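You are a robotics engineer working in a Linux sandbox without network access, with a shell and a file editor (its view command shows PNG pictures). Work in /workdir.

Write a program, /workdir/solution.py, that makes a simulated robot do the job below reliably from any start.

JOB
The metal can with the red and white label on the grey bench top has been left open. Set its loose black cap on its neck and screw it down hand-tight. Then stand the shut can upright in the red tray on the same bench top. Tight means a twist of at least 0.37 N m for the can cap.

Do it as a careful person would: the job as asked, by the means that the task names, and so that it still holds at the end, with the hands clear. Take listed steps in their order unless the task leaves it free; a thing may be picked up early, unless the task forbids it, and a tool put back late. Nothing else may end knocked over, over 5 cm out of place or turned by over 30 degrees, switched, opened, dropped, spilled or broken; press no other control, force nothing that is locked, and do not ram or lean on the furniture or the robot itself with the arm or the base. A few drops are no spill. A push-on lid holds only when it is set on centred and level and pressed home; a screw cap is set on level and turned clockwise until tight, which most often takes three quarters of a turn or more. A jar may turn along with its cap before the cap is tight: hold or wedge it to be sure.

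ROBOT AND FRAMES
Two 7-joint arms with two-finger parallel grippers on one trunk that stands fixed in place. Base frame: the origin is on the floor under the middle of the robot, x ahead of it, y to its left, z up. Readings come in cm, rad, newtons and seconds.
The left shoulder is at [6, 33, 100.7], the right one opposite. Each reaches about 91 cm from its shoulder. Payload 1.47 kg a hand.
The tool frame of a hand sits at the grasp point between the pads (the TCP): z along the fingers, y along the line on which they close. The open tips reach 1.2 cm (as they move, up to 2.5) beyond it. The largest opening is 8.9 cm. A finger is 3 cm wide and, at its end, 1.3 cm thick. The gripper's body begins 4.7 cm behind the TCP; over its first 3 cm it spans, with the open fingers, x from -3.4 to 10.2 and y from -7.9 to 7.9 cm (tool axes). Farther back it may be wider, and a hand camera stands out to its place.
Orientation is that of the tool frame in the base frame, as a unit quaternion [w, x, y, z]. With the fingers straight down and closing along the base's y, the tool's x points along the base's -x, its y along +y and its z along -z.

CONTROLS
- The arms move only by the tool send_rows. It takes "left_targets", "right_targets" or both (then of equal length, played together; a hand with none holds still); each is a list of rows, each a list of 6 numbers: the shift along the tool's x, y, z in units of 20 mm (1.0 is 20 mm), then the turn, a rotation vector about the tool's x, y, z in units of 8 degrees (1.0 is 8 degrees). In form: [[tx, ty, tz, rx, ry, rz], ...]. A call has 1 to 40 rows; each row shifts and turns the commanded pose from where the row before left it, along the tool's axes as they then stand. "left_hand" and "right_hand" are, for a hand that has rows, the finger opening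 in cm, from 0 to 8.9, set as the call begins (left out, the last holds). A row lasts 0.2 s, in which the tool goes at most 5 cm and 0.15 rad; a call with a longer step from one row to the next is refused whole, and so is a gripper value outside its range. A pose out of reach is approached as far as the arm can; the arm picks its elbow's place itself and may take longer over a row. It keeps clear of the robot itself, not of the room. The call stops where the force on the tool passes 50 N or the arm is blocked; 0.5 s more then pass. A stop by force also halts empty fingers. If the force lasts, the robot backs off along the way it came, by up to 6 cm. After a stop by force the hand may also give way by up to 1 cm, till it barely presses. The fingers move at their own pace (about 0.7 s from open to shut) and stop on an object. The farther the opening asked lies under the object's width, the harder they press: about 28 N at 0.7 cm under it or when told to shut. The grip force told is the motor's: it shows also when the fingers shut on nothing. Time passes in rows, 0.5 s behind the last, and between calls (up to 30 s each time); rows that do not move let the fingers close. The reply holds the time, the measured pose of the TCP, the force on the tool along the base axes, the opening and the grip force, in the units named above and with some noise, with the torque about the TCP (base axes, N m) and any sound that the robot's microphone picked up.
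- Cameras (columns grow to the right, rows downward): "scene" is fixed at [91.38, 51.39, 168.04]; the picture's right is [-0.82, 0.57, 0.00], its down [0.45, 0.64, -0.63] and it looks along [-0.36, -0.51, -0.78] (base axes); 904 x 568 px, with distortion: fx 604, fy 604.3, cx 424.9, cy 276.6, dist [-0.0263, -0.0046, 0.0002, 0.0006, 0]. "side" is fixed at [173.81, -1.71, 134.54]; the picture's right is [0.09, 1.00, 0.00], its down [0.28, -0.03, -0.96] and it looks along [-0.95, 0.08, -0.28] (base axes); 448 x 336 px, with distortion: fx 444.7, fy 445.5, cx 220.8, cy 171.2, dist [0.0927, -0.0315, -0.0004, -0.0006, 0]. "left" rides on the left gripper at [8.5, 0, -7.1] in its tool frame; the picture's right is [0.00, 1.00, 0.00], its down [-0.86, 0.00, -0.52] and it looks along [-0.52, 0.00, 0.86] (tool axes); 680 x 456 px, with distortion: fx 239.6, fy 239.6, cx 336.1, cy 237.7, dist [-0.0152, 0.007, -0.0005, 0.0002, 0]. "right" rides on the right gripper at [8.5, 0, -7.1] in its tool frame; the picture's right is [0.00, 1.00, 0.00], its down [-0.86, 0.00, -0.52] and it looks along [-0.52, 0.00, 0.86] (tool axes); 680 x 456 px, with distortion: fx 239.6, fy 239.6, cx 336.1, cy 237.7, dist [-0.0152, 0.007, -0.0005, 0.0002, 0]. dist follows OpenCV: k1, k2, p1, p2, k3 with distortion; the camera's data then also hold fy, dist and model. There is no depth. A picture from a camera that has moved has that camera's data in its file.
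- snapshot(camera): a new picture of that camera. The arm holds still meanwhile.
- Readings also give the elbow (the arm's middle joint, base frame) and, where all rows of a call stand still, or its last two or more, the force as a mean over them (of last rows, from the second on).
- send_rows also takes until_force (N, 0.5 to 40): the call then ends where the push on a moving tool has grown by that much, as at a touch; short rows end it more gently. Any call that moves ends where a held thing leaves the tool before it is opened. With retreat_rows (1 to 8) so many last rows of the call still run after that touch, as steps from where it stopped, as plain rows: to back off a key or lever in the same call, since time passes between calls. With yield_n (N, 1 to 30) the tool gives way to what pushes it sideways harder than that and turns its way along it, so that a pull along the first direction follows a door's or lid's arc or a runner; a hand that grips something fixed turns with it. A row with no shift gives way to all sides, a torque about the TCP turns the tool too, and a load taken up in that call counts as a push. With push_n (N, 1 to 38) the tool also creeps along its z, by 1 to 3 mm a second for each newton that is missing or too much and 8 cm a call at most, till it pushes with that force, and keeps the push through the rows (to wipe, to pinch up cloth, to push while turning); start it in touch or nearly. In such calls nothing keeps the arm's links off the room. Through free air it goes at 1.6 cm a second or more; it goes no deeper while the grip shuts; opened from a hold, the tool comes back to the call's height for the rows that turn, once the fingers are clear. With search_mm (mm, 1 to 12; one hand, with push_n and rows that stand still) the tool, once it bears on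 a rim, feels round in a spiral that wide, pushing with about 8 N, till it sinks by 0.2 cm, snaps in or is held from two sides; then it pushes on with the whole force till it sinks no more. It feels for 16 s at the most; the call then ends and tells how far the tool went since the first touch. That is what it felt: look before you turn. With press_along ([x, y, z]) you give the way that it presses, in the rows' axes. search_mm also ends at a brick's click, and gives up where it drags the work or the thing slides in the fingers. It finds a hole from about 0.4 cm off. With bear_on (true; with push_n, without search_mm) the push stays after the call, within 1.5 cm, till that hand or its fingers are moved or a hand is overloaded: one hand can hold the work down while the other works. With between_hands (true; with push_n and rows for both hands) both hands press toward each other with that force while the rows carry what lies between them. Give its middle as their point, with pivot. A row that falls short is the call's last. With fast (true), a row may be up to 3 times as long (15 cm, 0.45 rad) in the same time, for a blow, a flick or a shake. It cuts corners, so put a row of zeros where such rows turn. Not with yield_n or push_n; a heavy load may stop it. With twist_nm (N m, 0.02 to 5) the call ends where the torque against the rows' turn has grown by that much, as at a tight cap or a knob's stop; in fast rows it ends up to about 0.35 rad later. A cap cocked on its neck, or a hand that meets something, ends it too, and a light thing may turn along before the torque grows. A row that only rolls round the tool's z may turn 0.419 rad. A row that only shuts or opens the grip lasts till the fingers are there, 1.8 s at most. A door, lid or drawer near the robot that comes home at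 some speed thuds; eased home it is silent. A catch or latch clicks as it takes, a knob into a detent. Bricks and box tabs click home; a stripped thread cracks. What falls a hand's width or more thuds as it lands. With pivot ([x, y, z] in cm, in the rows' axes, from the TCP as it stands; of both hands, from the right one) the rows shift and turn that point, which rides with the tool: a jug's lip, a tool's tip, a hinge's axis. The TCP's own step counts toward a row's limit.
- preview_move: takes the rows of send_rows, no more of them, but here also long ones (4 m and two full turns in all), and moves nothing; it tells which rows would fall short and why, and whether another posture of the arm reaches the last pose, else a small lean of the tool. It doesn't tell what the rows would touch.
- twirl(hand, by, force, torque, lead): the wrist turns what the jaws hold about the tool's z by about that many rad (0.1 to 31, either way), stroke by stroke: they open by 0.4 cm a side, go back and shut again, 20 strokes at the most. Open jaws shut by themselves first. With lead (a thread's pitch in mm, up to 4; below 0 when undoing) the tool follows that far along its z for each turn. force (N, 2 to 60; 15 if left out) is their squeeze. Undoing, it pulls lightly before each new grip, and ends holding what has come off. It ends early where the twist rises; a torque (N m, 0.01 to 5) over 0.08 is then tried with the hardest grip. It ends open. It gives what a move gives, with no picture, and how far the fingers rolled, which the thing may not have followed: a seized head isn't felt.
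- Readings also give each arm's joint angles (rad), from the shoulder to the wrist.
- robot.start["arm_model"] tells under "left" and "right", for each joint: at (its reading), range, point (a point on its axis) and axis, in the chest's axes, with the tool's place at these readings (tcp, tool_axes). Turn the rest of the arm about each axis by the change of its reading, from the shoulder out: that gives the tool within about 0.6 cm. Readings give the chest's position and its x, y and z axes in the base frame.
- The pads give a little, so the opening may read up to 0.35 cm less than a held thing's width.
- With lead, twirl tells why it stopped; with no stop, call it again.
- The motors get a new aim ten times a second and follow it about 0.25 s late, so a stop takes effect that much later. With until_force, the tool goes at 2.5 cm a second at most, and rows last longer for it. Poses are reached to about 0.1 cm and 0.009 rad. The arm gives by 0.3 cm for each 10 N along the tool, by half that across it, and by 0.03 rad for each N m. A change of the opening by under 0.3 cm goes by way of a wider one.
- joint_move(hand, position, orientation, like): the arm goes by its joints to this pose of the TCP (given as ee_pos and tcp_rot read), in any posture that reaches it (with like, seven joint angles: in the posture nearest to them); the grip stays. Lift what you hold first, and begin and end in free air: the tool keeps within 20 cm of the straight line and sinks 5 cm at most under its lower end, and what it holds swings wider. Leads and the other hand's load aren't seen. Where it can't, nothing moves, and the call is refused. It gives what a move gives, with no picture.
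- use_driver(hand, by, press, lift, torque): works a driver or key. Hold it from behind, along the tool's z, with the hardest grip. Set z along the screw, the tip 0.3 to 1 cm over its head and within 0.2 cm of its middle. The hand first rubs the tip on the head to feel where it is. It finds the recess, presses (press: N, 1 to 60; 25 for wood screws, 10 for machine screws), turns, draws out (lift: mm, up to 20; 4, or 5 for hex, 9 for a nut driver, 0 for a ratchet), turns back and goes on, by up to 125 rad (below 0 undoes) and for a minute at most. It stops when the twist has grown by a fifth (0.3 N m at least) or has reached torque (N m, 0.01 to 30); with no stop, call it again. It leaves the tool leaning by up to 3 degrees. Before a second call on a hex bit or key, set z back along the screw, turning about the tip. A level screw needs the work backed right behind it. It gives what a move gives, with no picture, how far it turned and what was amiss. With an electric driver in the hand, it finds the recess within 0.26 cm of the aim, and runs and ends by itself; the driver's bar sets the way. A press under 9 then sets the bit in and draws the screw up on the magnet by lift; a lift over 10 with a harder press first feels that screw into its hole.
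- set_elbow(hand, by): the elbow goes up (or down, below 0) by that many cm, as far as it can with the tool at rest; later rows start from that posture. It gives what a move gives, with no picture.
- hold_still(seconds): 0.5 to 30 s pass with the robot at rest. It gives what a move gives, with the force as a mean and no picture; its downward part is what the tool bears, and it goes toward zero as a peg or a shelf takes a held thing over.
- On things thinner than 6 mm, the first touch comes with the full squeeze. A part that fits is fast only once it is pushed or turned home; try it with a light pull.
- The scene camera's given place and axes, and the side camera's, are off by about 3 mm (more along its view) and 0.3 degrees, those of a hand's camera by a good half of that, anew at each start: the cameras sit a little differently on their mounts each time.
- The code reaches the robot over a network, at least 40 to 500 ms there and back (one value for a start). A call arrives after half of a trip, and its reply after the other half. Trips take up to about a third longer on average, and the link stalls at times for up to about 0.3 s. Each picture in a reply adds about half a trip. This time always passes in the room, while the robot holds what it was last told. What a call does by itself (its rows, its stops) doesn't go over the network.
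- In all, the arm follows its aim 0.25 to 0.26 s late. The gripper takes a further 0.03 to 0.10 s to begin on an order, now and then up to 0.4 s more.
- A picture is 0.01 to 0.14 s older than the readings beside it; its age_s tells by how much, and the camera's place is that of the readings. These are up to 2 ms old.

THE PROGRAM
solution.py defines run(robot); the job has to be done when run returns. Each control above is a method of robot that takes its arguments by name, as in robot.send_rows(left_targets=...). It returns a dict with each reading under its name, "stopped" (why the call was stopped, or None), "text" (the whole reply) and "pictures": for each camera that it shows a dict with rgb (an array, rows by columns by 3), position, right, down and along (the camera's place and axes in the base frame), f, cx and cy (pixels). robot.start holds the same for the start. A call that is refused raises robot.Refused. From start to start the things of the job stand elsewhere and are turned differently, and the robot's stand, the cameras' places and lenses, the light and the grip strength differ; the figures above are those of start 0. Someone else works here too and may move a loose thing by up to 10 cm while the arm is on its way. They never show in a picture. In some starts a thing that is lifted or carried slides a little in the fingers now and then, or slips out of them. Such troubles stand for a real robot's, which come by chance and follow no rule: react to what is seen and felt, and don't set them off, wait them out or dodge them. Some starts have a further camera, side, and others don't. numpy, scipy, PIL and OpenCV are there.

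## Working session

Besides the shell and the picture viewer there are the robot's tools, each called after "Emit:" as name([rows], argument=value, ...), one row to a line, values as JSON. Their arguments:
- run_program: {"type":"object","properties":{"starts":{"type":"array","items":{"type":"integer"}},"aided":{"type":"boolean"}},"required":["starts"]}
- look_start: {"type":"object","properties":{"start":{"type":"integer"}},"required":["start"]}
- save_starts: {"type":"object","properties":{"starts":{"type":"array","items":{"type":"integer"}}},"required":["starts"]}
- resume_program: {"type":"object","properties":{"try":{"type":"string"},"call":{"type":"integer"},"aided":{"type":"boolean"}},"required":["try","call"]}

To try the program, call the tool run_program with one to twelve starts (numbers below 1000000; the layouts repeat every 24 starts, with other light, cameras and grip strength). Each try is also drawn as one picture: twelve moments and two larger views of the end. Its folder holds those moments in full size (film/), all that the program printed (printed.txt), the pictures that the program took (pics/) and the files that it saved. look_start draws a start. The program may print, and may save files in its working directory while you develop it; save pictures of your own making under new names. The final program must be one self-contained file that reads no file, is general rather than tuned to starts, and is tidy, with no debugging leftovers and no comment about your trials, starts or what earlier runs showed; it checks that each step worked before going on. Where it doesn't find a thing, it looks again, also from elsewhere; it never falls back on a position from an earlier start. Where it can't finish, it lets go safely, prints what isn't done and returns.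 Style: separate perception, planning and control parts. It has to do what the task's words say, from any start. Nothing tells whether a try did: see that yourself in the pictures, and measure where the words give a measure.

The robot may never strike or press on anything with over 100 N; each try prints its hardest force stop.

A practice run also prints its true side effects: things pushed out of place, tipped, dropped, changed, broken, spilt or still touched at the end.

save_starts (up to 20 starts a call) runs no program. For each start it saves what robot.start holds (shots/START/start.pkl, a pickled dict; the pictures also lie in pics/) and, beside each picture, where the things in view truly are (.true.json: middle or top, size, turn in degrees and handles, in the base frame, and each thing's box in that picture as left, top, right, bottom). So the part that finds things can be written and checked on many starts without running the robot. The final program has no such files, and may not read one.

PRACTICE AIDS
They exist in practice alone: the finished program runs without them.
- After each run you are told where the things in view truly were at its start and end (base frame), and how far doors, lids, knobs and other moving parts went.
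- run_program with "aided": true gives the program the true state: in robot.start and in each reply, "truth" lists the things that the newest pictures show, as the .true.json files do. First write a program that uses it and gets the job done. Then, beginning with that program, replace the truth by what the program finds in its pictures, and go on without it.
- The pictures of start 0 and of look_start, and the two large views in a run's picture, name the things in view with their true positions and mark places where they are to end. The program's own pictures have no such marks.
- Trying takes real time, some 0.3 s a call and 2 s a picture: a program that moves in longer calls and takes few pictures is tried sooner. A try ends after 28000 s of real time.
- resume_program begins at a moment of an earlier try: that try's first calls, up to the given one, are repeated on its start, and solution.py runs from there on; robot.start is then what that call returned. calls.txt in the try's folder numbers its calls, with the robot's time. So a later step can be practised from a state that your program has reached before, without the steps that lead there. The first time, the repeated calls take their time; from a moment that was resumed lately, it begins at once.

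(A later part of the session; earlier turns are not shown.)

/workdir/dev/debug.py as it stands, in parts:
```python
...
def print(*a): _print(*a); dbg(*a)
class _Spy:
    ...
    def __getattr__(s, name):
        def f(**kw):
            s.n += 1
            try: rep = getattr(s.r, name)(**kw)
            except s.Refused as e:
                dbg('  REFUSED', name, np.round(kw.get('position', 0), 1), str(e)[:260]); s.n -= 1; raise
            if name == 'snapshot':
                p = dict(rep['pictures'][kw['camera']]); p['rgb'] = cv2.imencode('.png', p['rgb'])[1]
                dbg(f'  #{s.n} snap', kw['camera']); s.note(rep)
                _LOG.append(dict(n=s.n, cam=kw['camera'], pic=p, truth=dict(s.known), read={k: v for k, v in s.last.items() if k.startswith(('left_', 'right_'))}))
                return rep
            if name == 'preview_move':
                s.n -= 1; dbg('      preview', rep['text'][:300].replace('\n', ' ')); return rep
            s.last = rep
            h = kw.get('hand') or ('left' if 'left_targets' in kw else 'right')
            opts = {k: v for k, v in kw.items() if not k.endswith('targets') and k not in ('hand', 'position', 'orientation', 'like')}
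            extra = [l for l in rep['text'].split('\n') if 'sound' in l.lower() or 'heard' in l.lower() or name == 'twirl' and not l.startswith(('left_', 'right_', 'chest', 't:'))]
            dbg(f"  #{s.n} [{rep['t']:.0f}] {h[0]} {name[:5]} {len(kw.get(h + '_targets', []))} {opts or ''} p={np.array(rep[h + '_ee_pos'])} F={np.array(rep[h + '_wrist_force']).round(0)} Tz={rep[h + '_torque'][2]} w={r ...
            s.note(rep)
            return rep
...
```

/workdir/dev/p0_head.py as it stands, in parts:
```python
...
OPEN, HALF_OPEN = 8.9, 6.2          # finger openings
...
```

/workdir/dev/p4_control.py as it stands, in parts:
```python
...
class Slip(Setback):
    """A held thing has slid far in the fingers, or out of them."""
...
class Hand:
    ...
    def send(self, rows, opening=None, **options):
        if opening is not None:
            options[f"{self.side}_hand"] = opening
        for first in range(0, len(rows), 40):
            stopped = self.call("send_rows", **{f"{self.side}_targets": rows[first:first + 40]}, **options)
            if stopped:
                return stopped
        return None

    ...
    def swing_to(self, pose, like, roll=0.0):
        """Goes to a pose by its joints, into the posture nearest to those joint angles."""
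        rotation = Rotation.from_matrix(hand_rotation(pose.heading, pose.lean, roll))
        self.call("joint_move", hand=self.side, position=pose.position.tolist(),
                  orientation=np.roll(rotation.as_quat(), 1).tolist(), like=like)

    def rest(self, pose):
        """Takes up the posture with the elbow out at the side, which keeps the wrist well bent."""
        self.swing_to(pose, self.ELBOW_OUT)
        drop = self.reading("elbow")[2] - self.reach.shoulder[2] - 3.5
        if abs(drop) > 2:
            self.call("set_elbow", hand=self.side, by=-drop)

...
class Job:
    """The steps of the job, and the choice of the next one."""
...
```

```bash
cd /workdir/dev; cat build.sh; cat debug.py; ls -t exp*.py | head -4; cat $(ls -t exp*.py | head -1); awk '{printf "%s:%s:%s ", $1,$2,$4} END {print ""}' ../runs/050_start454/calls.txt | sed 's/send_rows/r/g; s/joint_move/J/g; s/set_elbow/e/g; s/snapshot/S/g; s/preview_move/p/g' | fold -w 200 | sed -n 4,12p
```

```text
#!/bin/sh
cd /workdir/dev
cat p0_head.py p1_see.py p2_find.py p3_plan.py p4_control.py > ../solution.py
[ "$1" = debug ] && cat debug.py >> ../solution.py
[ -n "$2" ] && cat $2 >> ../solution.py
python3 -m pyflakes ../solution.py 2>/dev/null; python3 -c "import ast;ast.parse(open('../solution.py').read())"; wc -l ../solution.py


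# ---- development wrapper
import pickle, time, traceback
np.set_printoptions(precision=2, suppress=True, linewidth=200)
_LOG = []
_OUT = open('log.txt', 'w'); _print = print
def dbg(*a): _print(*a, file=_OUT, flush=True)
def print(*a): _print(*a); dbg(*a)
class _Spy:
    def __init__(s, robot):
        s.r = robot; s.start = robot.start; s.Refused = robot.Refused; s.known = {}; s.n = 0; s.last = dict(robot.start); s.said = {}
        s.note(robot.start)
    def note(s, rep):
        for t in rep.get('truth', []) or []:
            if 'can' in t['name'] or 'red parts' in t['name']:
                s.known[t['name']] = t
                key = (t['centre'], t.get('tilt'), t.get('yaw'))
                old = s.said.get(t['name'])
                if old is None or np.abs(np.subtract(old[0], key[0])).max() > 0.15 or abs((old[1] or 0) - (key[1] or 0)) > 1 or abs(((old[2] or 0) - (key[2] or 0) + 180) % 360 - 180) > 2:
                    s.said[t['name']] = key; dbg('        TRUE', t['name'][-8:], *key)
    def __getattr__(s, name):
        def f(**kw):
            s.n += 1
            try: rep = getattr(s.r, name)(**kw)
            except s.Refused as e:
                dbg('  REFUSED', name, np.round(kw.get('position', 0), 1), str(e)[:260]); s.n -= 1; raise
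            if name == 'snapshot':
                p = dict(rep['pictures'][kw['camera']]); p['rgb'] = cv2.imencode('.png', p['rgb'])[1]
                dbg(f'  #{s.n} snap', kw['camera']); s.note(rep)
                _LOG.append(dict(n=s.n, cam=kw['camera'], pic=p, truth=dict(s.known), read={k: v for k, v in s.last.items() if k.startswith(('left_', 'right_'))}))
                return rep
            if name == 'preview_move':
                s.n -= 1; dbg('      preview', rep['text'][:300].replace('\n', ' ')); return rep
            s.last = rep
            h = kw.get('hand') or ('left' if 'left_targets' in kw else 'right')
            opts = {k: v for k, v in kw.items() if not k.endswith('targets') and k not in ('hand', 'position', 'orientation', 'like')}
            extra = [l for l in rep['text'].split('\n') if 'sound' in l.lower() or 'heard' in l.lower() or name == 'twirl' and not l.startswith(('left_', 'right_', 'chest', 't:'))]
            dbg(f"  #{s.n} [{rep['t']:.0f}] {h[0]} {name[:5]} {len(kw.get(h + '_targets', []))} {opts or ''} p={np.array(rep[h + '_ee_pos'])} F={np.array(rep[h + '_wrist_force']).round(0)} Tz={rep[h + '_torque'][2]} w={rep[h + '_width']} q={np.array(rep[h + '_joint angles']).round(1)} ez={rep[h + '_elbow'][2]:.0f} {str(rep['stopped'] or '')[:90]} {extra or ''}")
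            s.note(rep)
            return rep
        return f
def _traced(name):
    g = globals()[name]
    def f(*a, **k):
        t0 = time.process_time(); out = g(*a, **k)
        dbg(f'      {name} ->', out, f'({time.process_time() - t0:.1f}s)')
        return out
    globals()[name] = f
for _n in ('read_scene', 'find_bench_height', 'cap_foot_height', 'refine_can_from_side', 'find_thing', 'find_tray', 'tray_has_moved', 'shut_can_hangs_low', 'looks_upturned', 'find_cap_on_rim'): _traced(_n)
def _step(name):
    g = getattr(Job, name)
    def f(*a, **k):
        dbg('==', name); return g(*a, **k)
    setattr(Job, name, f)
for _n in [n for n in ('survey', 'move_can', 'move_cap', 'move_tray', 'take_can', 'take_cap', 'seat_cap', 'screw_cap', 'clear_hands', 'right_can', 'turn_cap_over', 'pass_cap', 'topple_cap') if hasattr(Job, n)]: _step(_n)
_run = run
def run(robot):
    try:
        (globals().get('experiment') or _run)(_Spy(robot))
    finally:
        pickle.dump(dict(log=_LOG, start={k: v for k, v in robot.start.items() if k != 'truth'}), open('data.pkl', 'wb'))
exp25.py
exp24.py
exp23.py
exp22.py
def experiment(spy):
    job=Job(spy); job.clear_hands(); sc=job.survey()
    job.move_can(sc,np.array([60.3,-12.2,sc.bench])); job.clear_hands(); sc=job.survey()
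    goal=np.array([65.7,-24.3,sc.bench]); g=job.planner.shifting_cap_grasp(sc,goal)
    if g: job.move_cap(sc,g,goal)
    job.run()
12.1:J 62:113.6:e 63:117.1:r 64:119.6:r 65:119.8:S 66:120.1:S 67:124.4:r 68:126.5:r 69:126.7:S 70:127.0:S 71:134.6:r 72:139.3:J 73:139.5:p 74:141.0:r 75:141.2:S 76:143.2:r 77:143.4:S 78:144.7:r 79:148
.7:r 80:150.4:r 81:154.1:r 82:154.3:p 83:156.6:r 84:156.7:S 85:160.4:r 86:160.6:S 87:163.1:r 88:163.3:S 89:166.2:r 90:167.2:r 91:168.9:r 92:169.8:r 93:170.7:r 94:172.6:r 95:172.7:S 96:175.8:r 97:177.7
:r 98:179.4:r 99:180.3:r 100:183.6:r 101:185.0:J 102:186.5:e 103:188.0:r 104:190.0:r 105:192.1:r 106:197.6:r 107:202.8:J 108:204.4:e 109:207.1:r 110:209.6:r 111:209.7:S 112:210.1:S 113:214.9:r 114:215
.8:r 115:219.3:J 116:219.5:p 117:221.1:r 118:221.3:S 119:223.3:r 120:223.4:S 121:224.9:r 122:229.6:r 123:230.5:r 124:232.2:r 125:235.2:r 126:235.4:p 127:237.1:r 128:237.3:S 129:241.0:r 130:241.2:S 131
:243.7:r 132:243.9:S 133:246.8:r 134:247.8:r 135:249.4:r 136:250.3:r 137:252.2:r 138:252.4:S 139:256.1:r 140:257.8:r 141:259.3:r 142:260.6:r 143:261.8:r 144:262.9:r 145:266.4:r 146:267.9:J 147:269.4:e
 148:271.1:r 149:273.0:r 150:274.9:r 151:280.2:r 152:284.4:J 153:285.9:e 154:286.9:r 155:292.1:r 156:292.3:p 157:293.8:r 158:294.6:r 159:298.6:r 160:299.5:r 161:301.6:r 162:303.1:r 163:306.9:J 164:310
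.1:J 165:310.3:p 166:312.4:r 167:314.0:r 168:314.9:r 169:317.6:r 170:319.5:r 171:321.9:r 172:324.1:r 173:327.6:J 174:329.1:e 175:330.0:r 176:334.3:r 177:334.5:p 178:337.2:r 179:338.7:r 180:340.3:r 181
:342.2:r 182:344.1:r 183:347.2:r 184:350.7:J 185:352.1:e 186:353.7:J 187:355.2:e 188:358.0:r 189:360.5:r 190:360.7:S 191:361.1:S 192:365.4:r 193:368.9:J 194:369.1:p 195:370.6:r 196:370.8:S 197:372.8:r
 198:373.0:S 199:374.2:r 200:375.1:r 201:376.1:r 202:377.0:r 203:381.9:r 204:382.8:r 205:384.5:r 206:387.4:r 207:387.6:p 208:389.1:r 209:390.0:r 210:390.2:S 211:394.0:r 212:394.2:S 213:396.7:r 214:396
```

View /workdir/runs/050_start454/film.png

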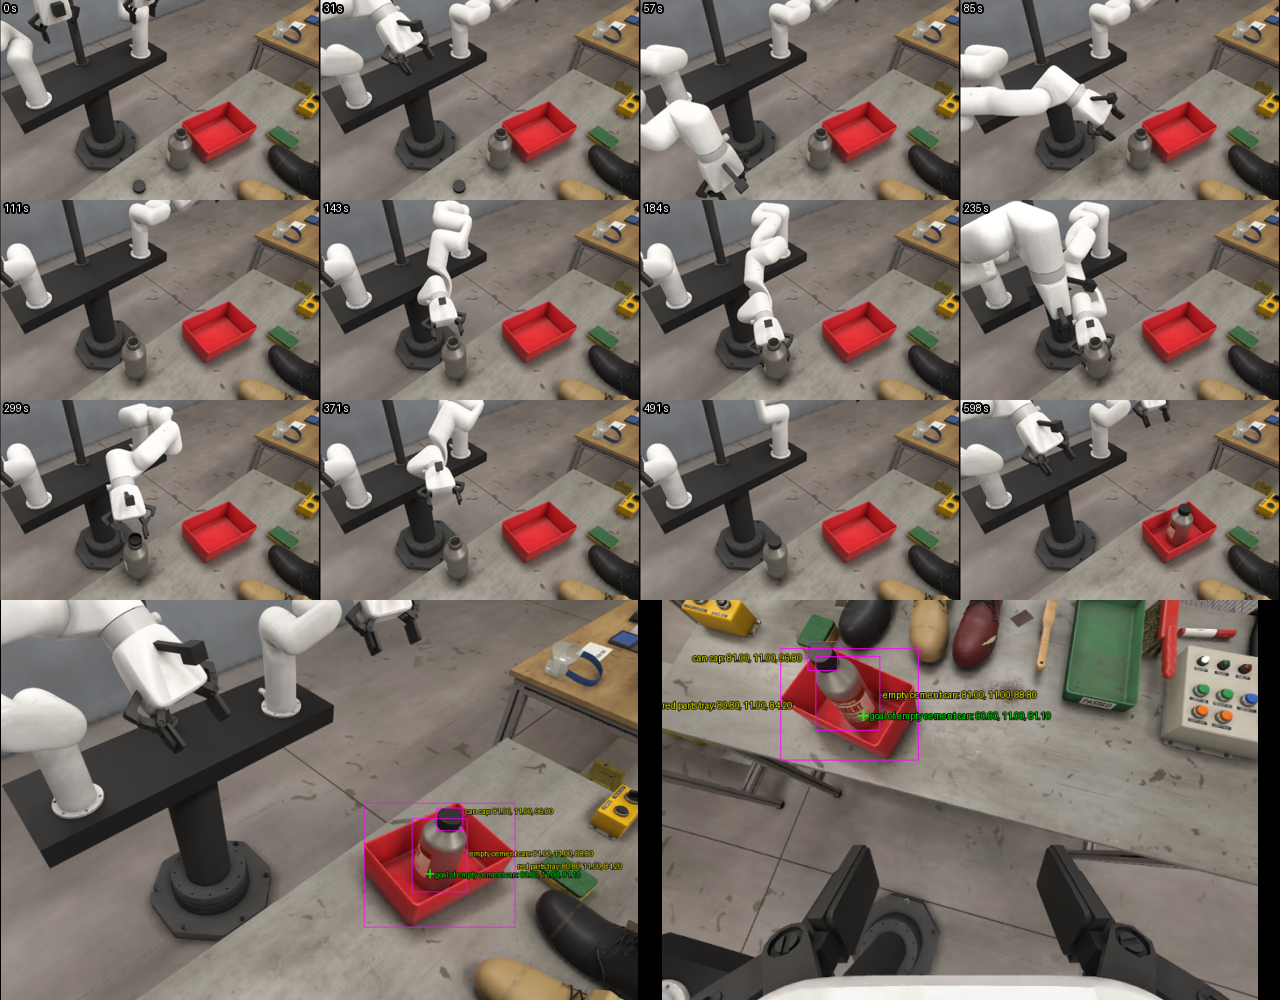

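```bash
cd /workdir/dev; cat > ../solution.py <<'EOF'
import numpy as np
def run(robot):
    s = robot.start
    print({k: s[k] for k in s if k.startswith('right_') and 'joint' not in k}, s.get('t'))
    for cam in ('right', 'scene', 'side'):
        try:
            r = robot.snapshot(camera=cam)
            for t in r.get('truth', []):
                if 'cap' in t['name']: print(cam, t)
        except Exception as e: print(cam, e)
    print(robot.hold_still(seconds=0.5)['text'])
EOF
```

```text
(no output)
```

Emit:
resume_program(try="050_start452", call=135, aided=true)

```text
start 452: the program ran to its end; ended at 238 s after 4 calls; force stops 0; side effects: none; picture: runs/051_start452/film.png
truly, at the start (base frame, cm): empty cement can middle [80.6, 3.9, 88.4], turned -59.0 degrees; red parts tray middle [67.6, 31.8, 84.2], turned -152.0 degrees; can cap middle [67.0, -25.0, 80.8], turned -90.0 degrees
truly, at the end (base frame, cm): empty cement can middle [64.5, -1.2, 88.4], turned -63.0 degrees; red parts tray middle [67.6, 31.8, 84.2], turned -152.0 degrees; can cap middle [66.5, -37.2, 80.8], turned -92.0 degrees
truly, parts that move: left out button slides from 0 (shut) to 4 (open) mm: -0 at the start, -0 to -0 on the way, -0 at the end
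{'right_ee_pos': [62.11, -9.19, 111.98], 'right_tcp_rot': [-0.327, 0.625, 0.329, 0.627], 'right_wrist_force': [-0.8, 0.0, -0.1], 'right_torque': [0.02, -0.01, 0.01], 'right_width': 0.02, 'right_grip_force': 22.8, 'right_elbow': [23.34, -55.01, 110.31]} 236.2
right {'name': 'can cap', 'centre': [66.5, -37.2, 80.8], 'size': [4.2, 4.2, 1.6], 'yaw': -92.0, 'tilt': 0, 'foot_top_z': [80.0, 81.6]}
scene {'name': 'can cap', 'centre': [66.5, -37.2, 80.8], 'size': [4.2, 4.2, 1.6], 'yaw': -92.0, 'tilt': 0, 'foot_top_z': [80.0, 81.6]}
side {'name': 'can cap', 'centre': [66.5, -37.2, 80.8], 'size': [4.2, 4.2, 1.6], 'yaw': -92.0, 'tilt': 0, 'foot_top_z': [80.0, 81.6]}
t: 237.5
left_ee_pos: [50.01, 48.01, 117.94]
left_tcp_rot: [0.083, 0.901, -0.202, 0.374]
left_wrist_force: [0.3, -0.1, -0.3]
left_mean force: [-0.07, -0.17, -0.01]
left_torque: [0.02, 0.0, 0.04]
left_width: 6.17
left_grip_force: 0.0
left_joint angles: [-1.667, 1.602, 2.431, 2.011, -1.194, 1.56, 0.045]
left_elbow: [6.53, 62.35, 103.81]
right_ee_pos: [62.11, -9.19, 111.98]
right_tcp_rot: [-0.326, 0.625, 0.329, 0.628]
right_wrist_force: [0.2, 0.1, -0.3]
right_mean force: [-0.24, -0.13, -0.02]
right_torque: [-0.03, -0.02, 0.03]
right_width: 0.02
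right_grip_force: 22.9
right_joint angles: [-1.087, 1.258, 1.693, 2.299, -0.122, -0.276, -1.124]
right_elbow: [23.34, -55.01, 110.31]
chest position: [-0.0, 0.0, 100.71]
chest axes: [[1.0, 0.0, 0.0], [0.0, 1.0, 0.0], [0.0, 0.0, 1.0]]
```

Emit:
resume_program(try="050_start452", call=136, aided=true)

```text
start 452: the program ran to its end; ended at 244 s after 4 calls; force stops 0; side effects: none; picture: runs/052_start452/film.png
truly, at the start (base frame, cm): empty cement can middle [80.6, 3.9, 88.4], turned -59.0 degrees; red parts tray middle [67.6, 31.8, 84.2], turned -152.0 degrees; can cap middle [67.0, -25.0, 80.8], turned -90.0 degrees
truly, at the end (base frame, cm): empty cement can middle [64.5, -1.2, 88.4], turned -63.0 degrees; red parts tray middle [67.6, 31.8, 84.2], turned -152.0 degrees; can cap middle [66.5, -37.2, 80.8], turned -92.0 degrees
{'right_ee_pos': [64.99, -15.13, 110.0], 'right_tcp_rot': [-0.002, 0.931, -0.365, -0.002], 'right_wrist_force': [-0.8, 0.0, -0.1], 'right_torque': [0.02, -0.01, 0.01], 'right_width': 0.02, 'right_grip_force': 22.8, 'right_elbow': [28.74, -30.31, 119.51]} 242.5
right {'name': 'can cap', 'centre': [66.5, -37.2, 80.8], 'size': [4.2, 4.2, 1.6], 'yaw': -92.0, 'tilt': 0, 'foot_top_z': [80.0, 81.6]}
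scene {'name': 'can cap', 'centre': [66.5, -37.2, 80.8], 'size': [4.2, 4.2, 1.6], 'yaw': -92.0, 'tilt': 0, 'foot_top_z': [80.0, 81.6]}
side {'name': 'can cap', 'centre': [66.5, -37.2, 80.8], 'size': [4.2, 4.2, 1.6], 'yaw': -92.0, 'tilt': 0, 'foot_top_z': [80.0, 81.6]}
t: 243.8
left_ee_pos: [50.0, 48.0, 117.95]
left_tcp_rot: [0.083, 0.901, -0.202, 0.374]
left_wrist_force: [0.3, -0.1, -0.3]
left_mean force: [-0.07, -0.17, -0.01]
left_torque: [0.02, 0.0, 0.04]
left_width: 6.17
left_grip_force: 0.0
left_joint angles: [-1.667, 1.602, 2.433, 2.011, -1.194, 1.56, 0.045]
left_elbow: [6.53, 62.35, 103.81]
right_ee_pos: [65.0, -15.15, 109.96]
right_tcp_rot: [-0.001, 0.931, -0.364, -0.002]
right_wrist_force: [0.2, 0.1, -0.3]
right_mean force: [-0.24, -0.13, -0.02]
right_torque: [-0.03, -0.02, 0.03]
right_width: 0.02
right_grip_force: 22.9
right_joint angles: [-0.07, 0.773, 0.935, 0.719, -0.618, 1.841, 1.258]
right_elbow: [28.74, -30.31, 119.51]
chest position: [-0.0, 0.0, 100.71]
chest axes: [[1.0, 0.0, 0.0], [0.0, 1.0, 0.0], [0.0, 0.0, 1.0]]
```

Emit:
resume_program(try="050_start452", call=295, aided=true)

```text
start 452: the program ran to its end; ended at 580 s after 4 calls; force stops 0; side effects: none; picture: runs/053_start452/film.png
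truly, at the start (base frame, cm): empty cement can middle [80.6, 3.9, 88.4], turned -59.0 degrees; red parts tray middle [67.6, 31.8, 84.2], turned -152.0 degrees; can cap middle [67.0, -25.0, 80.8], turned -90.0 degrees
truly, at the end (base frame, cm): empty cement can middle [62.8, 2.3, 88.4], turned -63.0 degrees; red parts tray middle [67.6, 31.8, 84.2], turned -152.0 degrees; can cap middle [66.5, -37.2, 80.8], turned -92.0 degrees
truly, parts that move: enabling button slides from 0 (shut) to 4 (open) mm: -0 at the start, -0 to -0 on the way, -0 at the end; mode switch turns from 0 (shut) to 60 (open) degrees: 0 at the start, 0 to 0 on the way, 0 at the end
{'right_ee_pos': [65.16, -18.22, 109.92], 'right_tcp_rot': [0.0, 0.993, 0.121, -0.002], 'right_wrist_force': [-0.7, -0.1, -0.3], 'right_torque': [0.03, 0.0, 0.01], 'right_width': 0.02, 'right_grip_force': 22.3, 'right_elbow': [25.54, -23.61, 121.01]} 578.4
right {'name': 'can cap', 'centre': [66.5, -37.2, 80.8], 'size': [4.2, 4.2, 1.6], 'yaw': -92.0, 'tilt': 0, 'foot_top_z': [80.0, 81.6]}
scene {'name': 'can cap', 'centre': [66.5, -37.2, 80.8], 'size': [4.2, 4.2, 1.6], 'yaw': -92.0, 'tilt': 0, 'foot_top_z': [80.0, 81.6]}
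side {'name': 'can cap', 'centre': [66.5, -37.2, 80.8], 'size': [4.2, 4.2, 1.6], 'yaw': -92.0, 'tilt': 0, 'foot_top_z': [80.0, 81.6]}
t: 579.8
left_ee_pos: [49.98, 48.03, 117.98]
left_tcp_rot: [0.082, 0.902, -0.2, 0.374]
left_wrist_force: [0.3, -0.1, -0.3]
left_mean force: [-0.07, -0.17, -0.01]
left_torque: [0.02, 0.0, 0.04]
left_width: 6.21
left_grip_force: 0.0
left_joint angles: [-1.667, 1.602, 2.433, 2.012, -1.196, 1.56, 0.051]
left_elbow: [6.53, 62.35, 103.81]
right_ee_pos: [65.14, -18.22, 110.0]
right_tcp_rot: [-0.001, 0.993, 0.121, -0.001]
right_wrist_force: [0.2, 0.1, -0.3]
right_mean force: [-0.24, -0.13, -0.02]
right_torque: [-0.03, -0.02, 0.03]
right_width: 0.02
right_grip_force: 22.4
right_joint angles: [0.618, 0.689, -0.808, 0.822, 0.49, 1.777, -0.197]
right_elbow: [25.54, -23.61, 121.01]
chest position: [-0.0, 0.0, 100.71]
chest axes: [[1.0, 0.0, 0.0], [0.0, 1.0, 0.0], [0.0, 0.0, 1.0]]
```

```bash
cd /workdir; cp dev/final_v3.py solution.py; ls -dt runs/* | head -4
```

```text
runs/053_start452
runs/052_start452
runs/051_start452
runs/050_start452
```

```bash
cd /workdir/dev; for i in 20 21 22 23 24; do echo "--- exp$i"; cat exp$i.py; done; cat brief.sh; ls ../runs | grep -E "^04[0-7]" | tr '\n' ' '
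```

```text
--- exp20
def experiment(spy):
    import glob
    now = dict(spy.start)
    for d in sorted(glob.glob('/workdir/runs/040_start*')):
        D = pickle.load(open(d + '/data.pkl', 'rb'))
        last = D['log'][-1]['read']
        if np.allclose(last['right_joint angles'], now['right_joint angles'], atol=0.004) and np.allclose(last['left_joint angles'], now['left_joint angles'], atol=0.004):
            print('from', d); break
    spy.start = D['start']
    job = Job(spy); job.right.readings.update({k: v for k, v in now.items() if k != 'pictures'})
    job.run()
--- exp21
class Stop(BaseException): pass
def experiment(spy):
    job=Job(spy); rng=np.random.default_rng(int(abs(spy.start['left_ee_pos'][0]*100)))
    go=job.right.go; n=[0]
    def fake_go(*way,**kw):
        h=job.right
        if kw.get('step')==3.5 and h.taken_at and spy.known['can cap']['tilt']<20 and n[0]<3 and not getattr(job,'had',0):
            rows=h.rows(way,3.5); k=int(rng.integers(5,8))
            h.send(rows[:k]); p=h.position
            h.send(rows[k:k+2]+[h.STILL]*8,opening=HALF_OPEN); spy.hold_still(seconds=3)
            h.taken_at=None; n[0]+=1
            print('DROP row',k,'of',len(rows),'at',p)
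            raise Slip('fake')
        if spy.known.get('can cap',{}).get('tilt',0)>20 and not getattr(job,'had',0):
            job.had=1; print('CAP',spy.known['can cap']['centre'],spy.known['can cap']['tilt'])
        go(*way,**kw)
    job.right.go=fake_go
    job.run()
--- exp22
def experiment(spy):
    job=Job(spy); job.clear_hands(); job.bench=80.; P=job.planner; h=job.left
    for x in (58,61,64,68):
      for y in (-28,-20,-12,-4,6):
        line=''
        for heading in (0,-10,-20,-30,-45):
            g=Grasp('left',heading,P.HOLD_LEAN,P.HOLD_HEIGHT); can=np.array([x,y,80.])
            if P.reach['left'].spare(g.position(can),g.rotation[:,2])<1: line+=' far'; continue
            lookout=g.pose(can,14,up=0.3*g.lean-13)
            try:
                h.line_up(P.raised('left',lookout,110),lookout,g.pose(can,10),g.pose(can)); line+='  ok'
                h.rest(job.RESTS['left'])
            except Setback: line+='  NO'; h.rest(job.RESTS['left'])
        print(x,y,line)
--- exp23
def experiment(spy):
    job=Job(spy); job.clear_hands(); job.bench=80.; P=job.planner
    def take(h):
        def f(widths,thing):
            h.send([h.STILL]*4,opening=4.2); h.taken_at,h.taken_width,h.highest=h.pose,h.width,h.position[2]
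            spy.snapshot(camera='scene'); spy.snapshot(camera=h.side)
        return f
    job.left.take=take(job.left); job.right.take=take(job.right)
    for x,y in ((63,-1),(68,-11),(60,-20)):
        can=np.array([x,y,80.]); grasp=pinch('left',-25,60,.15)
        try:
            job.left.go(grasp.pose(can,up=27)); job.left.take(0,0)
            job.pass_cap(grasp,Pose(can+32*UP+4*unit(0),55.,90.)); print(x,y,'ok')
        except (Setback,spy.Refused) as e: print(x,y,'NO',e)
        job.left.taken_at=job.right.taken_at=None
        job.clear_hands()
--- exp24
def experiment(spy):
    job=Job(spy); rng=np.random.default_rng(int(abs(spy.start['left_ee_pos'][0]*100)))
    go=job.right.go; n=[0]
    def fake_go(*way,**kw):
        h=job.right
        if kw.get('step')==3.5 and h.taken_at and not n[0]:
            n[0]=1
            go(way[0]); hd=rng.uniform(0,20); y=min(h.position[1],job.left.position[1]-19)
            spot=np.array([job.edge+2.2,y,job.bench+1.9])
            h.line_up(Pose(spot+26*UP,hd,88),Pose(spot,hd,88)); h.move(Pose(spot+3*UP,hd,88)); h.move(Pose(spot,hd,88),step=.3,until_force=2)
            h.let_go(); spy.hold_still(seconds=2); spy.snapshot(camera='right'); t=spy.known['can cap']
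            print('PUT',t['centre'],t['tilt'],t['yaw'])
            raise Slip('fake')
        go(*way,**kw)
    job.right.go=fake_go
    job.run()
#!/bin/sh
for d in /workdir/runs/$1*; do echo "--- $(basename $d)"; grep -h "^Setback\|^Done\|^Not done\|tightened\|^== move\|^== seat\|^== stand\|^== right\|^== turn\|search_mm\|Error\|Traceback" $d/log.txt | cut -c1-150 | sed 's/^  #[0-9]* \[[0-9]*\] r send_ 5//' | tr '\n' '|' ; echo; done
040_start48 040_start49 040_start50 040_start51 040_start52 040_start53 040_start54 040_start55 040_start56 040_start57 040_start58 040_start59 041_start49 042_start50 042_start51 042_start55 042_start58 043_start58 044_start58 045_start49 045_start51 045_start55 045_start58 045_start60 045_start61 046_start58 046_start60 046_start63 046_start66 047_start58 
```

```bash
cd /workdir/dev; cat > exp26.py <<'EOF'
def experiment(spy):
    job=Job(spy); rng=np.random.default_rng(int(abs(spy.start['left_ee_pos'][0]*100)))
    go=job.right.go; n=[0]
    def fake_go(*way,**kw):
        h=job.right
        if kw.get('step')==3.5 and h.taken_at and spy.known['can cap']['tilt']<20 and n[0]<4 and not getattr(job,'had',0):
            rows=h.rows(way,3.5); k=int(rng.integers(4,7))
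            h.send(rows[:k]); p=h.position
            h.send(rows[k:k+2]+[h.STILL]*8,opening=HALF_OPEN); spy.hold_still(seconds=3)
            h.taken_at=None; n[0]+=1
            print('DROP row',k,'of',len(rows),'at',p)
            raise Slip('fake')
        if spy.known.get('can cap',{}).get('tilt',0)>20 and not getattr(job,'had',0):
            job.had=1; print('CAP',spy.known['can cap']['centre'],spy.known['can cap']['tilt'])
        go(*way,**kw)
    job.right.go=fake_go
    pc=job.pass_cap
    def pass_cap(*a):
        pc(*a); h=job.right
        spy.snapshot(camera='right'); t=spy.known['can cap']
        print('PASSED w',h.width,'cap in tool',(np.array(t['centre'])-h.position)@h.rotation,'tilt',t['tilt'])
    job.pass_cap=pass_cap
    job.run()
EOF
./build.sh debug exp26.py
```

```text
1557 ../solution.py
```

Emit:
run_program(starts=[452,440,441,443,444,446,448,458], aided=true)

```text
start 452: the program ran to its end; ended at 409 s after 171 calls; force stops 0; side effects: none; picture: runs/054_start452/film.png
truly, at the start (base frame, cm): empty cement can middle [80.6, 3.9, 88.4], turned -59.0 degrees; red parts tray middle [67.6, 31.8, 84.2], turned -152.0 degrees; can cap middle [67.0, -25.0, 80.8], turned -90.0 degrees
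truly, at the end (base frame, cm): empty cement can middle [63.3, -1.1, 88.4], turned -59.0 degrees; red parts tray middle [67.6, 31.8, 84.2], turned -152.0 degrees
truly, parts that move: left out button slides from 0 (shut) to 4 (open) mm: -0 at the start, -0 to -0 on the way, -0 at the end; enabling button slides from 0 (shut) to 4 (open) mm: -0 at the start, -0 to -0 on the way, -0 at the end; mode switch turns from 0 (shut) to 60 (open) degrees: 0 at the start, 0 to 0 on the way, 0 at the end
DROP row 6 of 14 at [ 67.04 -25.26 102.13]
Setback: fake
DROP row 5 of 13 at [ 66.44 -23.58  98.95]
Setback: fake
Setback: could not find the can, its cap or the tray
Setback: could not find the can, its cap or the tray
Setback: could not find the can, its cap or the tray
Not done: the cap is not screwed tight and the can is not in the tray.

start 440: the program ran to its end; ended at 605 s after 269 calls; force stops 0; side effects: stock/cap on the floor; stock/cap was dropped, not set down; picture: runs/054_start440/film.png
truly, at the start (base frame, cm): empty cement can middle [79.3, -1.1, 88.4], turned 147.0 degrees; red parts tray middle [73.3, 27.8, 84.2], turned 116.0 degrees
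truly, at the end (base frame, cm): empty cement can middle [64.6, -3.1, 88.4], turned 147.0 degrees; red parts tray middle [73.3, 27.8, 84.2], turned 116.0 degrees
truly, parts that move: left out button slides from 0 (shut) to 4 (open) mm: -0 at the start, -0 to -0 on the way, -0 at the end
DROP row 5 of 10 at [ 70.7  -20.17  98.87]
Setback: fake
DROP row 5 of 10 at [ 69.25 -20.21  99.02]
Setback: fake
CAP [71.4, -14.5, 80.8] 180
Setback: the left hand missed the cap
Setback: could not find the can, its cap or the tray
Setback: could not find the can, its cap or the tray
Setback: could not find the can, its cap or the tray
Not done: the cap is not screwed tight and the can is not in the tray.

start 441: the program ran to its end; ended at 614 s after 330 calls; force stops 0; side effects: none; picture: runs/054_start441/film.png
truly, at the start (base frame, cm): empty cement can middle [82.6, -13.9, 88.4], turned 92.0 degrees; red parts tray middle [73.5, 30.3, 84.2], turned -21.0 degrees
truly, at the end (base frame, cm): empty cement can middle [73.7, 30.5, 88.8], turned 81.0 degrees; red parts tray middle [73.5, 30.3, 84.2], turned -21.0 degrees; can cap middle [73.7, 30.5, 96.8], turned 34.0 degrees
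truly, parts that move: left out button slides from 0 (shut) to 4 (open) mm: -0 at the start, -0 to -0 on the way, -0 at the end; enabling button slides from 0 (shut) to 4 (open) mm: -0 at the start, -0 to -0 on the way, -0 at the end; mode switch turns from 0 (shut) to 60 (open) degrees: 0 at the start, 0 to 0 on the way, 0 at the end
DROP row 4 of 11 at [ 71.25 -20.17  95.6 ]
Setback: fake
CAP [72.9, -15.7, 80.8] 180
PASSED w 4.17 cap in tool [0.11 0.   1.74] tilt 90
Setback: no room round the cap
Setback: no room round the cap
The cap is tightened to 0.65 N m.
Done: the can is shut tight and stands in the tray.

start 443: the program ran to its end; ended at 662 s after 318 calls; force stops 0; side effects: stock/cap was dropped, not set down; picture: runs/054_start443/film.png
truly, at the start (base frame, cm): empty cement can middle [70.3, -10.2, 88.4], turned 180.0 degrees; red parts tray middle [70.4, 23.0, 84.2], turned 70.0 degrees
truly, at the end (base frame, cm): empty cement can middle [70.4, 22.8, 88.8], turned 171.0 degrees; red parts tray middle [70.4, 23.0, 84.2], turned 70.0 degrees; can cap middle [70.4, 22.8, 96.8], turned -102.0 degrees
truly, parts that move: left out button slides from 0 (shut) to 4 (open) mm: -0 at the start, -0 to -0 on the way, -0 at the end; enabling button slides from 0 (shut) to 4 (open) mm: -0 at the start, -0 to -0 on the way, -0 at the end; mode switch turns from 0 (shut) to 60 (open) degrees: 0 at the start, 0 to 0 on the way, 0 at the end
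DROP row 5 of 11 at [ 71.18 -25.3   99.06]
Setback: fake
DROP row 6 of 11 at [ 71.16 -25.55 102.14]
Setback: fake
CAP [65.3, -25.5, 80.8] 180
PASSED w 4.12 cap in tool [-0.05  0.02  1.73] tilt 90
The cap is tightened to 0.65 N m.
Done: the can is shut tight and stands in the tray.

start 444: the program ran to its end; ended at 543 s after 253 calls; force stops 0; side effects: none; picture: runs/054_start444/film.png
truly, at the start (base frame, cm): empty cement can middle [83.6, -0.6, 88.4], turned 136.0 degrees; red parts tray middle [71.0, 47.4, 84.2], turned -54.0 degrees
truly, at the end (base frame, cm): empty cement can middle [70.8, 47.4, 88.8], turned 141.0 degrees; red parts tray middle [71.0, 47.4, 84.2], turned -54.0 degrees; can cap middle [70.8, 47.4, 96.8], turned -30.0 degrees
truly, parts that move: left out button slides from 0 (shut) to 4 (open) mm: -0 at the start, -0 to -0 on the way, -0 at the end; right out button slides from 0 (shut) to 4 (open) mm: -0 at the start, -0 to -0 on the way, -0 at the end; left in button slides from 0 (shut) to 4 (open) mm: -0 at the start, -0 to -0 on the way, -0 at the end; right in button slides from 0 (shut) to 4 (open) mm: -0 at the start, -0 to -0 on the way, -0 at the end; enabling button slides from 0 (shut) to 4 (open) mm: -0 at the start, -0 to -0 on the way, -0 at the end; mode switch turns from 0 (shut) to 60 (open) degrees: 0 at the start, 0 to 0 on the way, 0 at the end
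DROP row 4 of 10 at [ 70.4  -15.34  95.41]
Setback: fake
CAP [72.3, -13.4, 82.1] 90
The cap is tightened to 0.66 N m.
Done: the can is shut tight and stands in the tray.

start 446: the program ran to its end; ended at 668 s after 358 calls; force stops 0; side effects: stock/cap was dropped, not set down; picture: runs/054_start446/film.png
truly, at the start (base frame, cm): empty cement can middle [79.8, 9.1, 88.4], turned 151.0 degrees; red parts tray middle [67.0, 30.9, 84.2], turned -78.0 degrees
truly, at the end (base frame, cm): empty cement can middle [67.0, 30.9, 88.8], turned 141.0 degrees; red parts tray middle [67.0, 30.9, 84.2], turned -78.0 degrees; can cap middle [67.0, 30.9, 96.8], turned 180.0 degrees
truly, parts that move: left out button slides from 0 (shut) to 4 (open) mm: -0 at the start, -0 to -0 on the way, -0 at the end; enabling button slides from 0 (shut) to 4 (open) mm: -0 at the start, -0 to -0 on the way, -0 at the end; mode switch turns from 0 (shut) to 60 (open) degrees: 0 at the start, 0 to 0 on the way, 0 at the end
DROP row 4 of 11 at [ 66.94 -15.19  95.68]
Setback: fake
DROP row 4 of 10 at [ 67.09 -14.04  95.89]
Setback: fake
DROP row 6 of 12 at [ 62.04 -19.09 102.26]
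Setback: fake
CAP [62.6, -13.4, 80.8] 180
PASSED w 4.12 cap in tool [ 0.07 -0.05  1.67] tilt 90
The cap is tightened to 0.61 N m.
Done: the can is shut tight and stands in the tray.

start 448: the program ran to its end; ended at 794 s after 387 calls; force stops 0; side effects: stock/cap was dropped, not set down; picture: runs/054_start448/film.png
truly, at the start (base frame, cm): empty cement can middle [76.7, -3.3, 88.4], turned 129.0 degrees; red parts tray middle [74.3, 34.0, 84.2], turned 67.0 degrees
truly, at the end (base frame, cm): empty cement can middle [74.5, 34.1, 88.8], turned 140.0 degrees; red parts tray middle [74.3, 34.0, 84.2], turned 67.0 degrees; can cap middle [74.5, 34.1, 96.7], turned -125.0 degrees
truly, parts that move: left out button slides from 0 (shut) to 4 (open) mm: -0 at the start, -0 to -0 on the way, -0 at the end; left in button slides from 0 (shut) to 4 (open) mm: -0 at the start, -0 to -0 on the way, -0 at the end; right out button slides from 0 (shut) to 4 (open) mm: -0 at the start, -0 to -0 on the way, -0 at the end; enabling button slides from 0 (shut) to 4 (open) mm: -0 at the start, -0 to -0 on the way, -0 at the end; mode switch turns from 0 (shut) to 60 (open) degrees: 0 at the start, 0 to 0 on the way, 0 at the end
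DROP row 5 of 10 at [ 69.72 -15.45  98.96]
Setback: fake
DROP row 5 of 10 at [ 69.14 -15.39  99.03]
Setback: fake
DROP row 6 of 10 at [ 69.39 -15.13 102.28]
Setback: fake
DROP row 6 of 11 at [ 65.39 -21.29 102.22]
Setback: fake
CAP [67.4, -23.2, 80.8] 180
PASSED w 4.14 cap in tool [ 0.02 -0.01  1.63] tilt 90
The cap is tightened to 0.66 N m.
Done: the can is shut tight and stands in the tray.

start 458: the program ran to its end; ended at 586 s after 272 calls; force stops 0; side effects: none; picture: runs/054_start458/film.png
truly, at the start (base frame, cm): empty cement can middle [75.6, -1.4, 88.4], turned -69.0 degrees; red parts tray middle [71.0, 28.3, 84.2], turned -109.0 degrees
truly, at the end (base frame, cm): empty cement can middle [70.9, 28.5, 88.8], turned -70.0 degrees; red parts tray middle [71.0, 28.3, 84.2], turned -109.0 degrees; can cap middle [70.9, 28.5, 96.8], turned -109.0 degrees
truly, parts that move: left out button slides from 0 (shut) to 4 (open) mm: -0 at the start, -0 to -0 on the way, -0 at the end; enabling button slides from 0 (shut) to 4 (open) mm: -0 at the start, -0 to -0 on the way, -0 at the end; mode switch turns from 0 (shut) to 60 (open) degrees: 0 at the start, 0 to 0 on the way, 0 at the end
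DROP row 5 of 11 at [ 71.43 -24.92  98.82]
Setback: fake
CAP [71.1, -25.9, 80.8] 180
PASSED w 4.11 cap in tool [0.14 0.02 1.5 ] tilt 90
The cap is tightened to 0.70 N m.
Done: the can is shut tight and stands in the tray.
```

```bash
cd /workdir; cp dev/final_v3.py solution.py
```

```text
(no output)
```

```bash
cd /workdir/runs; grep -n -A45 "== turn_cap_over" 054_start440/log.txt | cut -c1-230 | head -70; grep -n -B14 "== turn_cap_over" 054_start440/log.txt | cut -c1-230
```

```text
288:== turn_cap_over
289-  #174 [339] r send_ 5 {'until_force': 3} p=[64.61 -3.05 99.29] F=[ 0. -0.  0.] Tz=0.03 w=4.14 q=[-0.   1.   1.3  0.9 -1.   1.7  1.9] ez=114 stopped in row 5 (right hand): the force on the tool changed by as much as was asked;
290-        TRUE can cap [64.7, -3.1, 97.6] 179 49.0
291-  #175 [340] r send_ 3 {'right_hand': 6.2} p=[64.61 -3.05 99.28] F=[ 0.  0. -1.] Tz=-0.03 w=6.21 q=[-0.   1.   1.3  0.9 -1.   1.7  1.9] ez=114  
292-        TRUE can cap [65.6, -2.6, 97.8] 176 48.0
293-  #176 [341] r send_ 2  p=[ 64.6   -3.04 102.19] F=[-1. -1. -1.] Tz=-0.01 w=6.21 q=[ 0.1  1.   1.3  0.7 -1.   1.8  1.8] ez=115  
294-        TRUE can cap [65.5, -2.6, 100.7] 176 48.0
295-== clear_hands
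296-  #177 [343] r send_ 6  p=[ 64.49  -3.08 104.87] F=[ 0. -1. -0.] Tz=-0.03 w=6.21 q=[ 0.3  1.   1.2  0.4 -1.   1.9  1.7] ez=114  
297-        TRUE can cap [65.5, -2.6, 103.4] 175 48.0
298-  #178 [344] r send_ 1  p=[ 64.38  -3.17 104.93] F=[ 0. -0. -1.] Tz=-0.02 w=6.21 q=[ 0.3  1.   1.2  0.4 -1.   1.9  1.7] ez=114  
299-        TRUE can cap [65.3, -2.7, 103.5] 175 49.0
300-  #179 [348] r send_ 17 {'right_hand': 8.9} p=[ 49.79 -47.99 117.91] F=[0. 0. 0.] Tz=-0.04 w=8.89 q=[-1.7  1.5  2.4  2.  -1.1  1.5  0. ] ez=105  
301-        TRUE can cap [49.3, -45.6, 117.5] 134 131.0
302-  #180 [349] r joint 0  p=[ 50.02 -47.93 118.01] F=[-0.  0. -1.] Tz=0.02 w=8.89 q=[-2.2  1.   2.2  2.1 -0.5  1.  -0.3] ez=118  
303-        TRUE can cap [49.5, -45.5, 117.6] 134 132.0
304-  #181 [351] r set_e 0 {'by': np.float64(-14.049999999999997)} p=[ 50.02 -47.94 118.09] F=[-0. -1.  1.] Tz=0.0 w=8.89 q=[-1.7  1.6  2.4  2.  -1.1  1.5  0. ] ez=105  
305-  #182 [352] l send_ 3 {'left_hand': 8.9} p=[64.51 -3.07 87.14] F=[ 0. -0.  0.] Tz=0.01 w=8.89 q=[-1.7 -1.4  2.1  2.   0.2 -1.   1. ] ez=104  
306-  #183 [354] l send_ 6  p=[57.28  0.31 88.07] F=[-1. -0.  0.] Tz=0.0 w=8.89 q=[-1.6 -1.3  2.1  2.3  0.3 -1.1  1. ] ez=106  ['heard: thud']
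307-  #184 [356] l send_ 6  p=[ 57.3    0.3  104.94] F=[1. 1. 0.] Tz=-0.01 w=8.89 q=[-1.4 -0.9  1.7  2.4 -0.1 -0.9  0.9] ez=119  
308-  #185 [360] l send_ 17 {'left_hand': 8.9} p=[ 49.81  47.93 118.25] F=[ 0. -0.  0.] Tz=0.05 w=8.89 q=[-1.3  0.2  0.7  1.4 -2.5 -1.2  2. ] ez=129  
309-  #186 [364] l joint 0  p=[ 49.96  47.94 117.97] F=[-1. -0.  1.] Tz=0.01 w=8.89 q=[-2.2  1.   2.2  2.1 -0.5  1.  -0.3] ez=118  
310-  #187 [365] l set_e 0 {'by': np.float64(-13.629999999999995)} p=[ 49.99  48.04 118.03] F=[ 1.  0. -0.] Tz=0.03 w=8.89 q=[-1.7  1.6  2.4  2.  -1.2  1.5  0. ] ez=105  
311-  #188 [366] r send_ 1  p=[ 49.98 -48.05 118.03] F=[0. 0. 0.] Tz=0.01 w=8.89 q=[-1.7  1.6  2.4  2.  -1.2  1.5  0. ] ez=105  
312-  #189 [370] l send_ 17  p=[ 57.79   0.21 110.09] F=[-0.  1.  1.] Tz=-0.01 w=8.89 q=[-0.8  1.1  1.9  2.1 -1.9  1.   1.2] ez=116  
313-      preview every row is in reach
314-  #190 [371] l send_ 3 {'left_hand': 6.2} p=[ 57.54   0.17 103.35] F=[-0.  0.  1.] Tz=0.03 w=6.18 q=[-0.8  1.1  1.8  2.2 -2.1  1.   1.3] ez=114  
315-  #191 [375] l send_ 9 {'until_force': 3} p=[63.93 -2.82 99.5 ] F=[-0. -0. -1.] Tz=0.02 w=6.18 q=[-0.6  1.2  1.6  2.  -2.2  0.9  1.3] ez=112  
316-  #192 [377] l send_ 4 {'left_hand': 0.0} p=[63.97 -2.78 99.47] F=[-0.  0.  0.] Tz=0.02 w=0.0 q=[-0.6  1.2  1.6  2.  -2.2  0.9  1.3] ez=111  
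317-Setback: the left hand missed the cap
318-== clear_hands
319-  #193 [378] r joint 0  p=[ 49.97 -47.97 118.02] F=[ 0. -0. -0.] Tz=-0.02 w=8.89 q=[-2.2  1.   2.2  2.1 -0.5  1.  -0.3] ez=118  
320-  #194 [380] r set_e 0 {'by': np.float64(-13.850000000000009)} p=[ 50.   -48.01 117.99] F=[-0. -0. -0.] Tz=0.01 w=8.89 q=[-1.7  1.6  2.4  2.  -1.2  1.5  0. ] ez=105  
321-  #195 [382] l send_ 3 {'left_hand': 6.2} p=[63.95 -2.79 99.48] F=[ 0. -0.  0.] Tz=0.0 w=6.23 q=[-0.6  1.2  1.6  2.  -2.2  0.9  1.3] ez=111  
322-  #196 [384] l send_ 6  p=[ 57.65   0.14 103.5 ] F=[-0.  0. -0.] Tz=0.03 w=6.23 q=[-0.8  1.1  1.8  2.2 -2.1  1.   1.3] ez=114  
323-  #197 [384] l send_ 1  p=[ 57.7    0.25 105.  ] F=[-1.  0. -0.] Tz=-0.02 w=6.23 q=[-0.8  1.1  1.8  2.2 -2.1  1.   1.3] ez=114  
324-  #198 [388] l send_ 17 {'left_hand': 8.9} p=[ 49.83  47.82 118.02] F=[ 0. -1.  0.] Tz=0.01 w=8.87 q=[-1.8  1.5  2.4  2.  -1.1  1.4  0. ] ez=106  
325-  #199 [390] l joint 0  p=[ 49.98  47.96 118.02] F=[-1.  0.  0.] Tz=0.0 w=8.87 q=[-2.2  1.   2.2  2.1 -0.5  1.  -0.3] ez=118  
326-  #200 [391] l set_e 0 {'by': np.float64(-14.219999999999999)} p=[ 50.01  47.96 117.99] F=[ 0. -0. -0.] Tz=0.04 w=8.87 q=[-1.7  1.6  2.4  2.  -1.2  1.6  0. ] ez=104  
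327-== survey
328-  #201 [394] r send_ 10  p=[ 54.19 -20.04 115.96] F=[ 0. -0.  0.] Tz=-0.01 w=8.89 q=[-1.3  1.1  2.3  2.1 -1.3  1.3  0.8] ez=118  
329-  #202 [396] l send_ 9  p=[ 54.09  24.   116.12] F=[-2. -1. -0.] Tz=-0.01 w=8.87 q=[-1.4  1.2  2.3  2.1 -1.3  1.4  0.8] ez=116  
330-  #203 snap right
331-  #204 snap left
332-      find_tray -> Tray(centre=array([73.34, 27.98, 79.98]), heading=np.float64(115.70356464745336)) (0.3s)
333-      find_thing -> [64.52 -2.91 80.01] (0.6s)
274-  #164 [324] r send_ 21 {'right_hand': 6.2} p=[ 69.15 -15.1  102.23] F=[ 0. -0. -1.] Tz=0.02 w=6.18 q=[-0.1  1.   1.3  0.7 -1.   1.8  1.6] ez=114  
275-  #165 snap right
276-      find_thing -> [ 71.4  -14.54  80.01] (0.1s)
277-  #166 [327] r send_ 8  p=[ 71.6  -14.45  87.47] F=[ 1. -0.  0.] Tz=-0.05 w=6.18 q=[-0.3  1.2  1.3  1.  -1.1  1.6  1.7] ez=109  
278-  #167 snap right
279-      find_thing -> [ 71.39 -14.38  80.01] (0.1s)
280-  #168 [330] r send_ 10 {'until_force': 3} p=[ 71.44 -14.25  82.72] F=[1. 0. 1.] Tz=-0.01 w=6.18 q=[-0.3  1.3  1.3  1.  -1.1  1.5  1.7] ez=108  
281-  #169 [332] r send_ 6 {'until_force': 3} p=[ 71.44 -14.34  82.08] F=[-1.  1.  1.] Tz=-0.02 w=6.18 q=[-0.3  1.3  1.2  1.1 -1.1  1.4  1.7] ez=108 stopped in row 5 (right hand): the force on the tool changed by as much as was as
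282-  #170 [332] r send_ 1  p=[ 71.36 -14.34  82.48] F=[-0.  0.  1.] Tz=-0.04 w=6.18 q=[-0.3  1.3  1.2  1.  -1.1  1.5  1.7] ez=108  
283-  #171 [334] r send_ 4 {'right_hand': 0.0} p=[ 71.36 -14.34  82.47] F=[-0. -1. -0.] Tz=0.03 w=4.14 q=[-0.3  1.3  1.2  1.  -1.1  1.5  1.7] ez=108  
284-  #172 snap right
285-      looks_upturned -> True (0.0s)
286-  #173 [337] r send_ 10  p=[ 64.6   -3.04 101.  ] F=[ 0. -0.  0.] Tz=0.0 w=4.14 q=[ 0.   1.   1.3  0.8 -1.   1.8  1.8] ez=115  
287-        TRUE can cap [64.7, -3.1, 99.3] 179 49.0
288:== turn_cap_over
```

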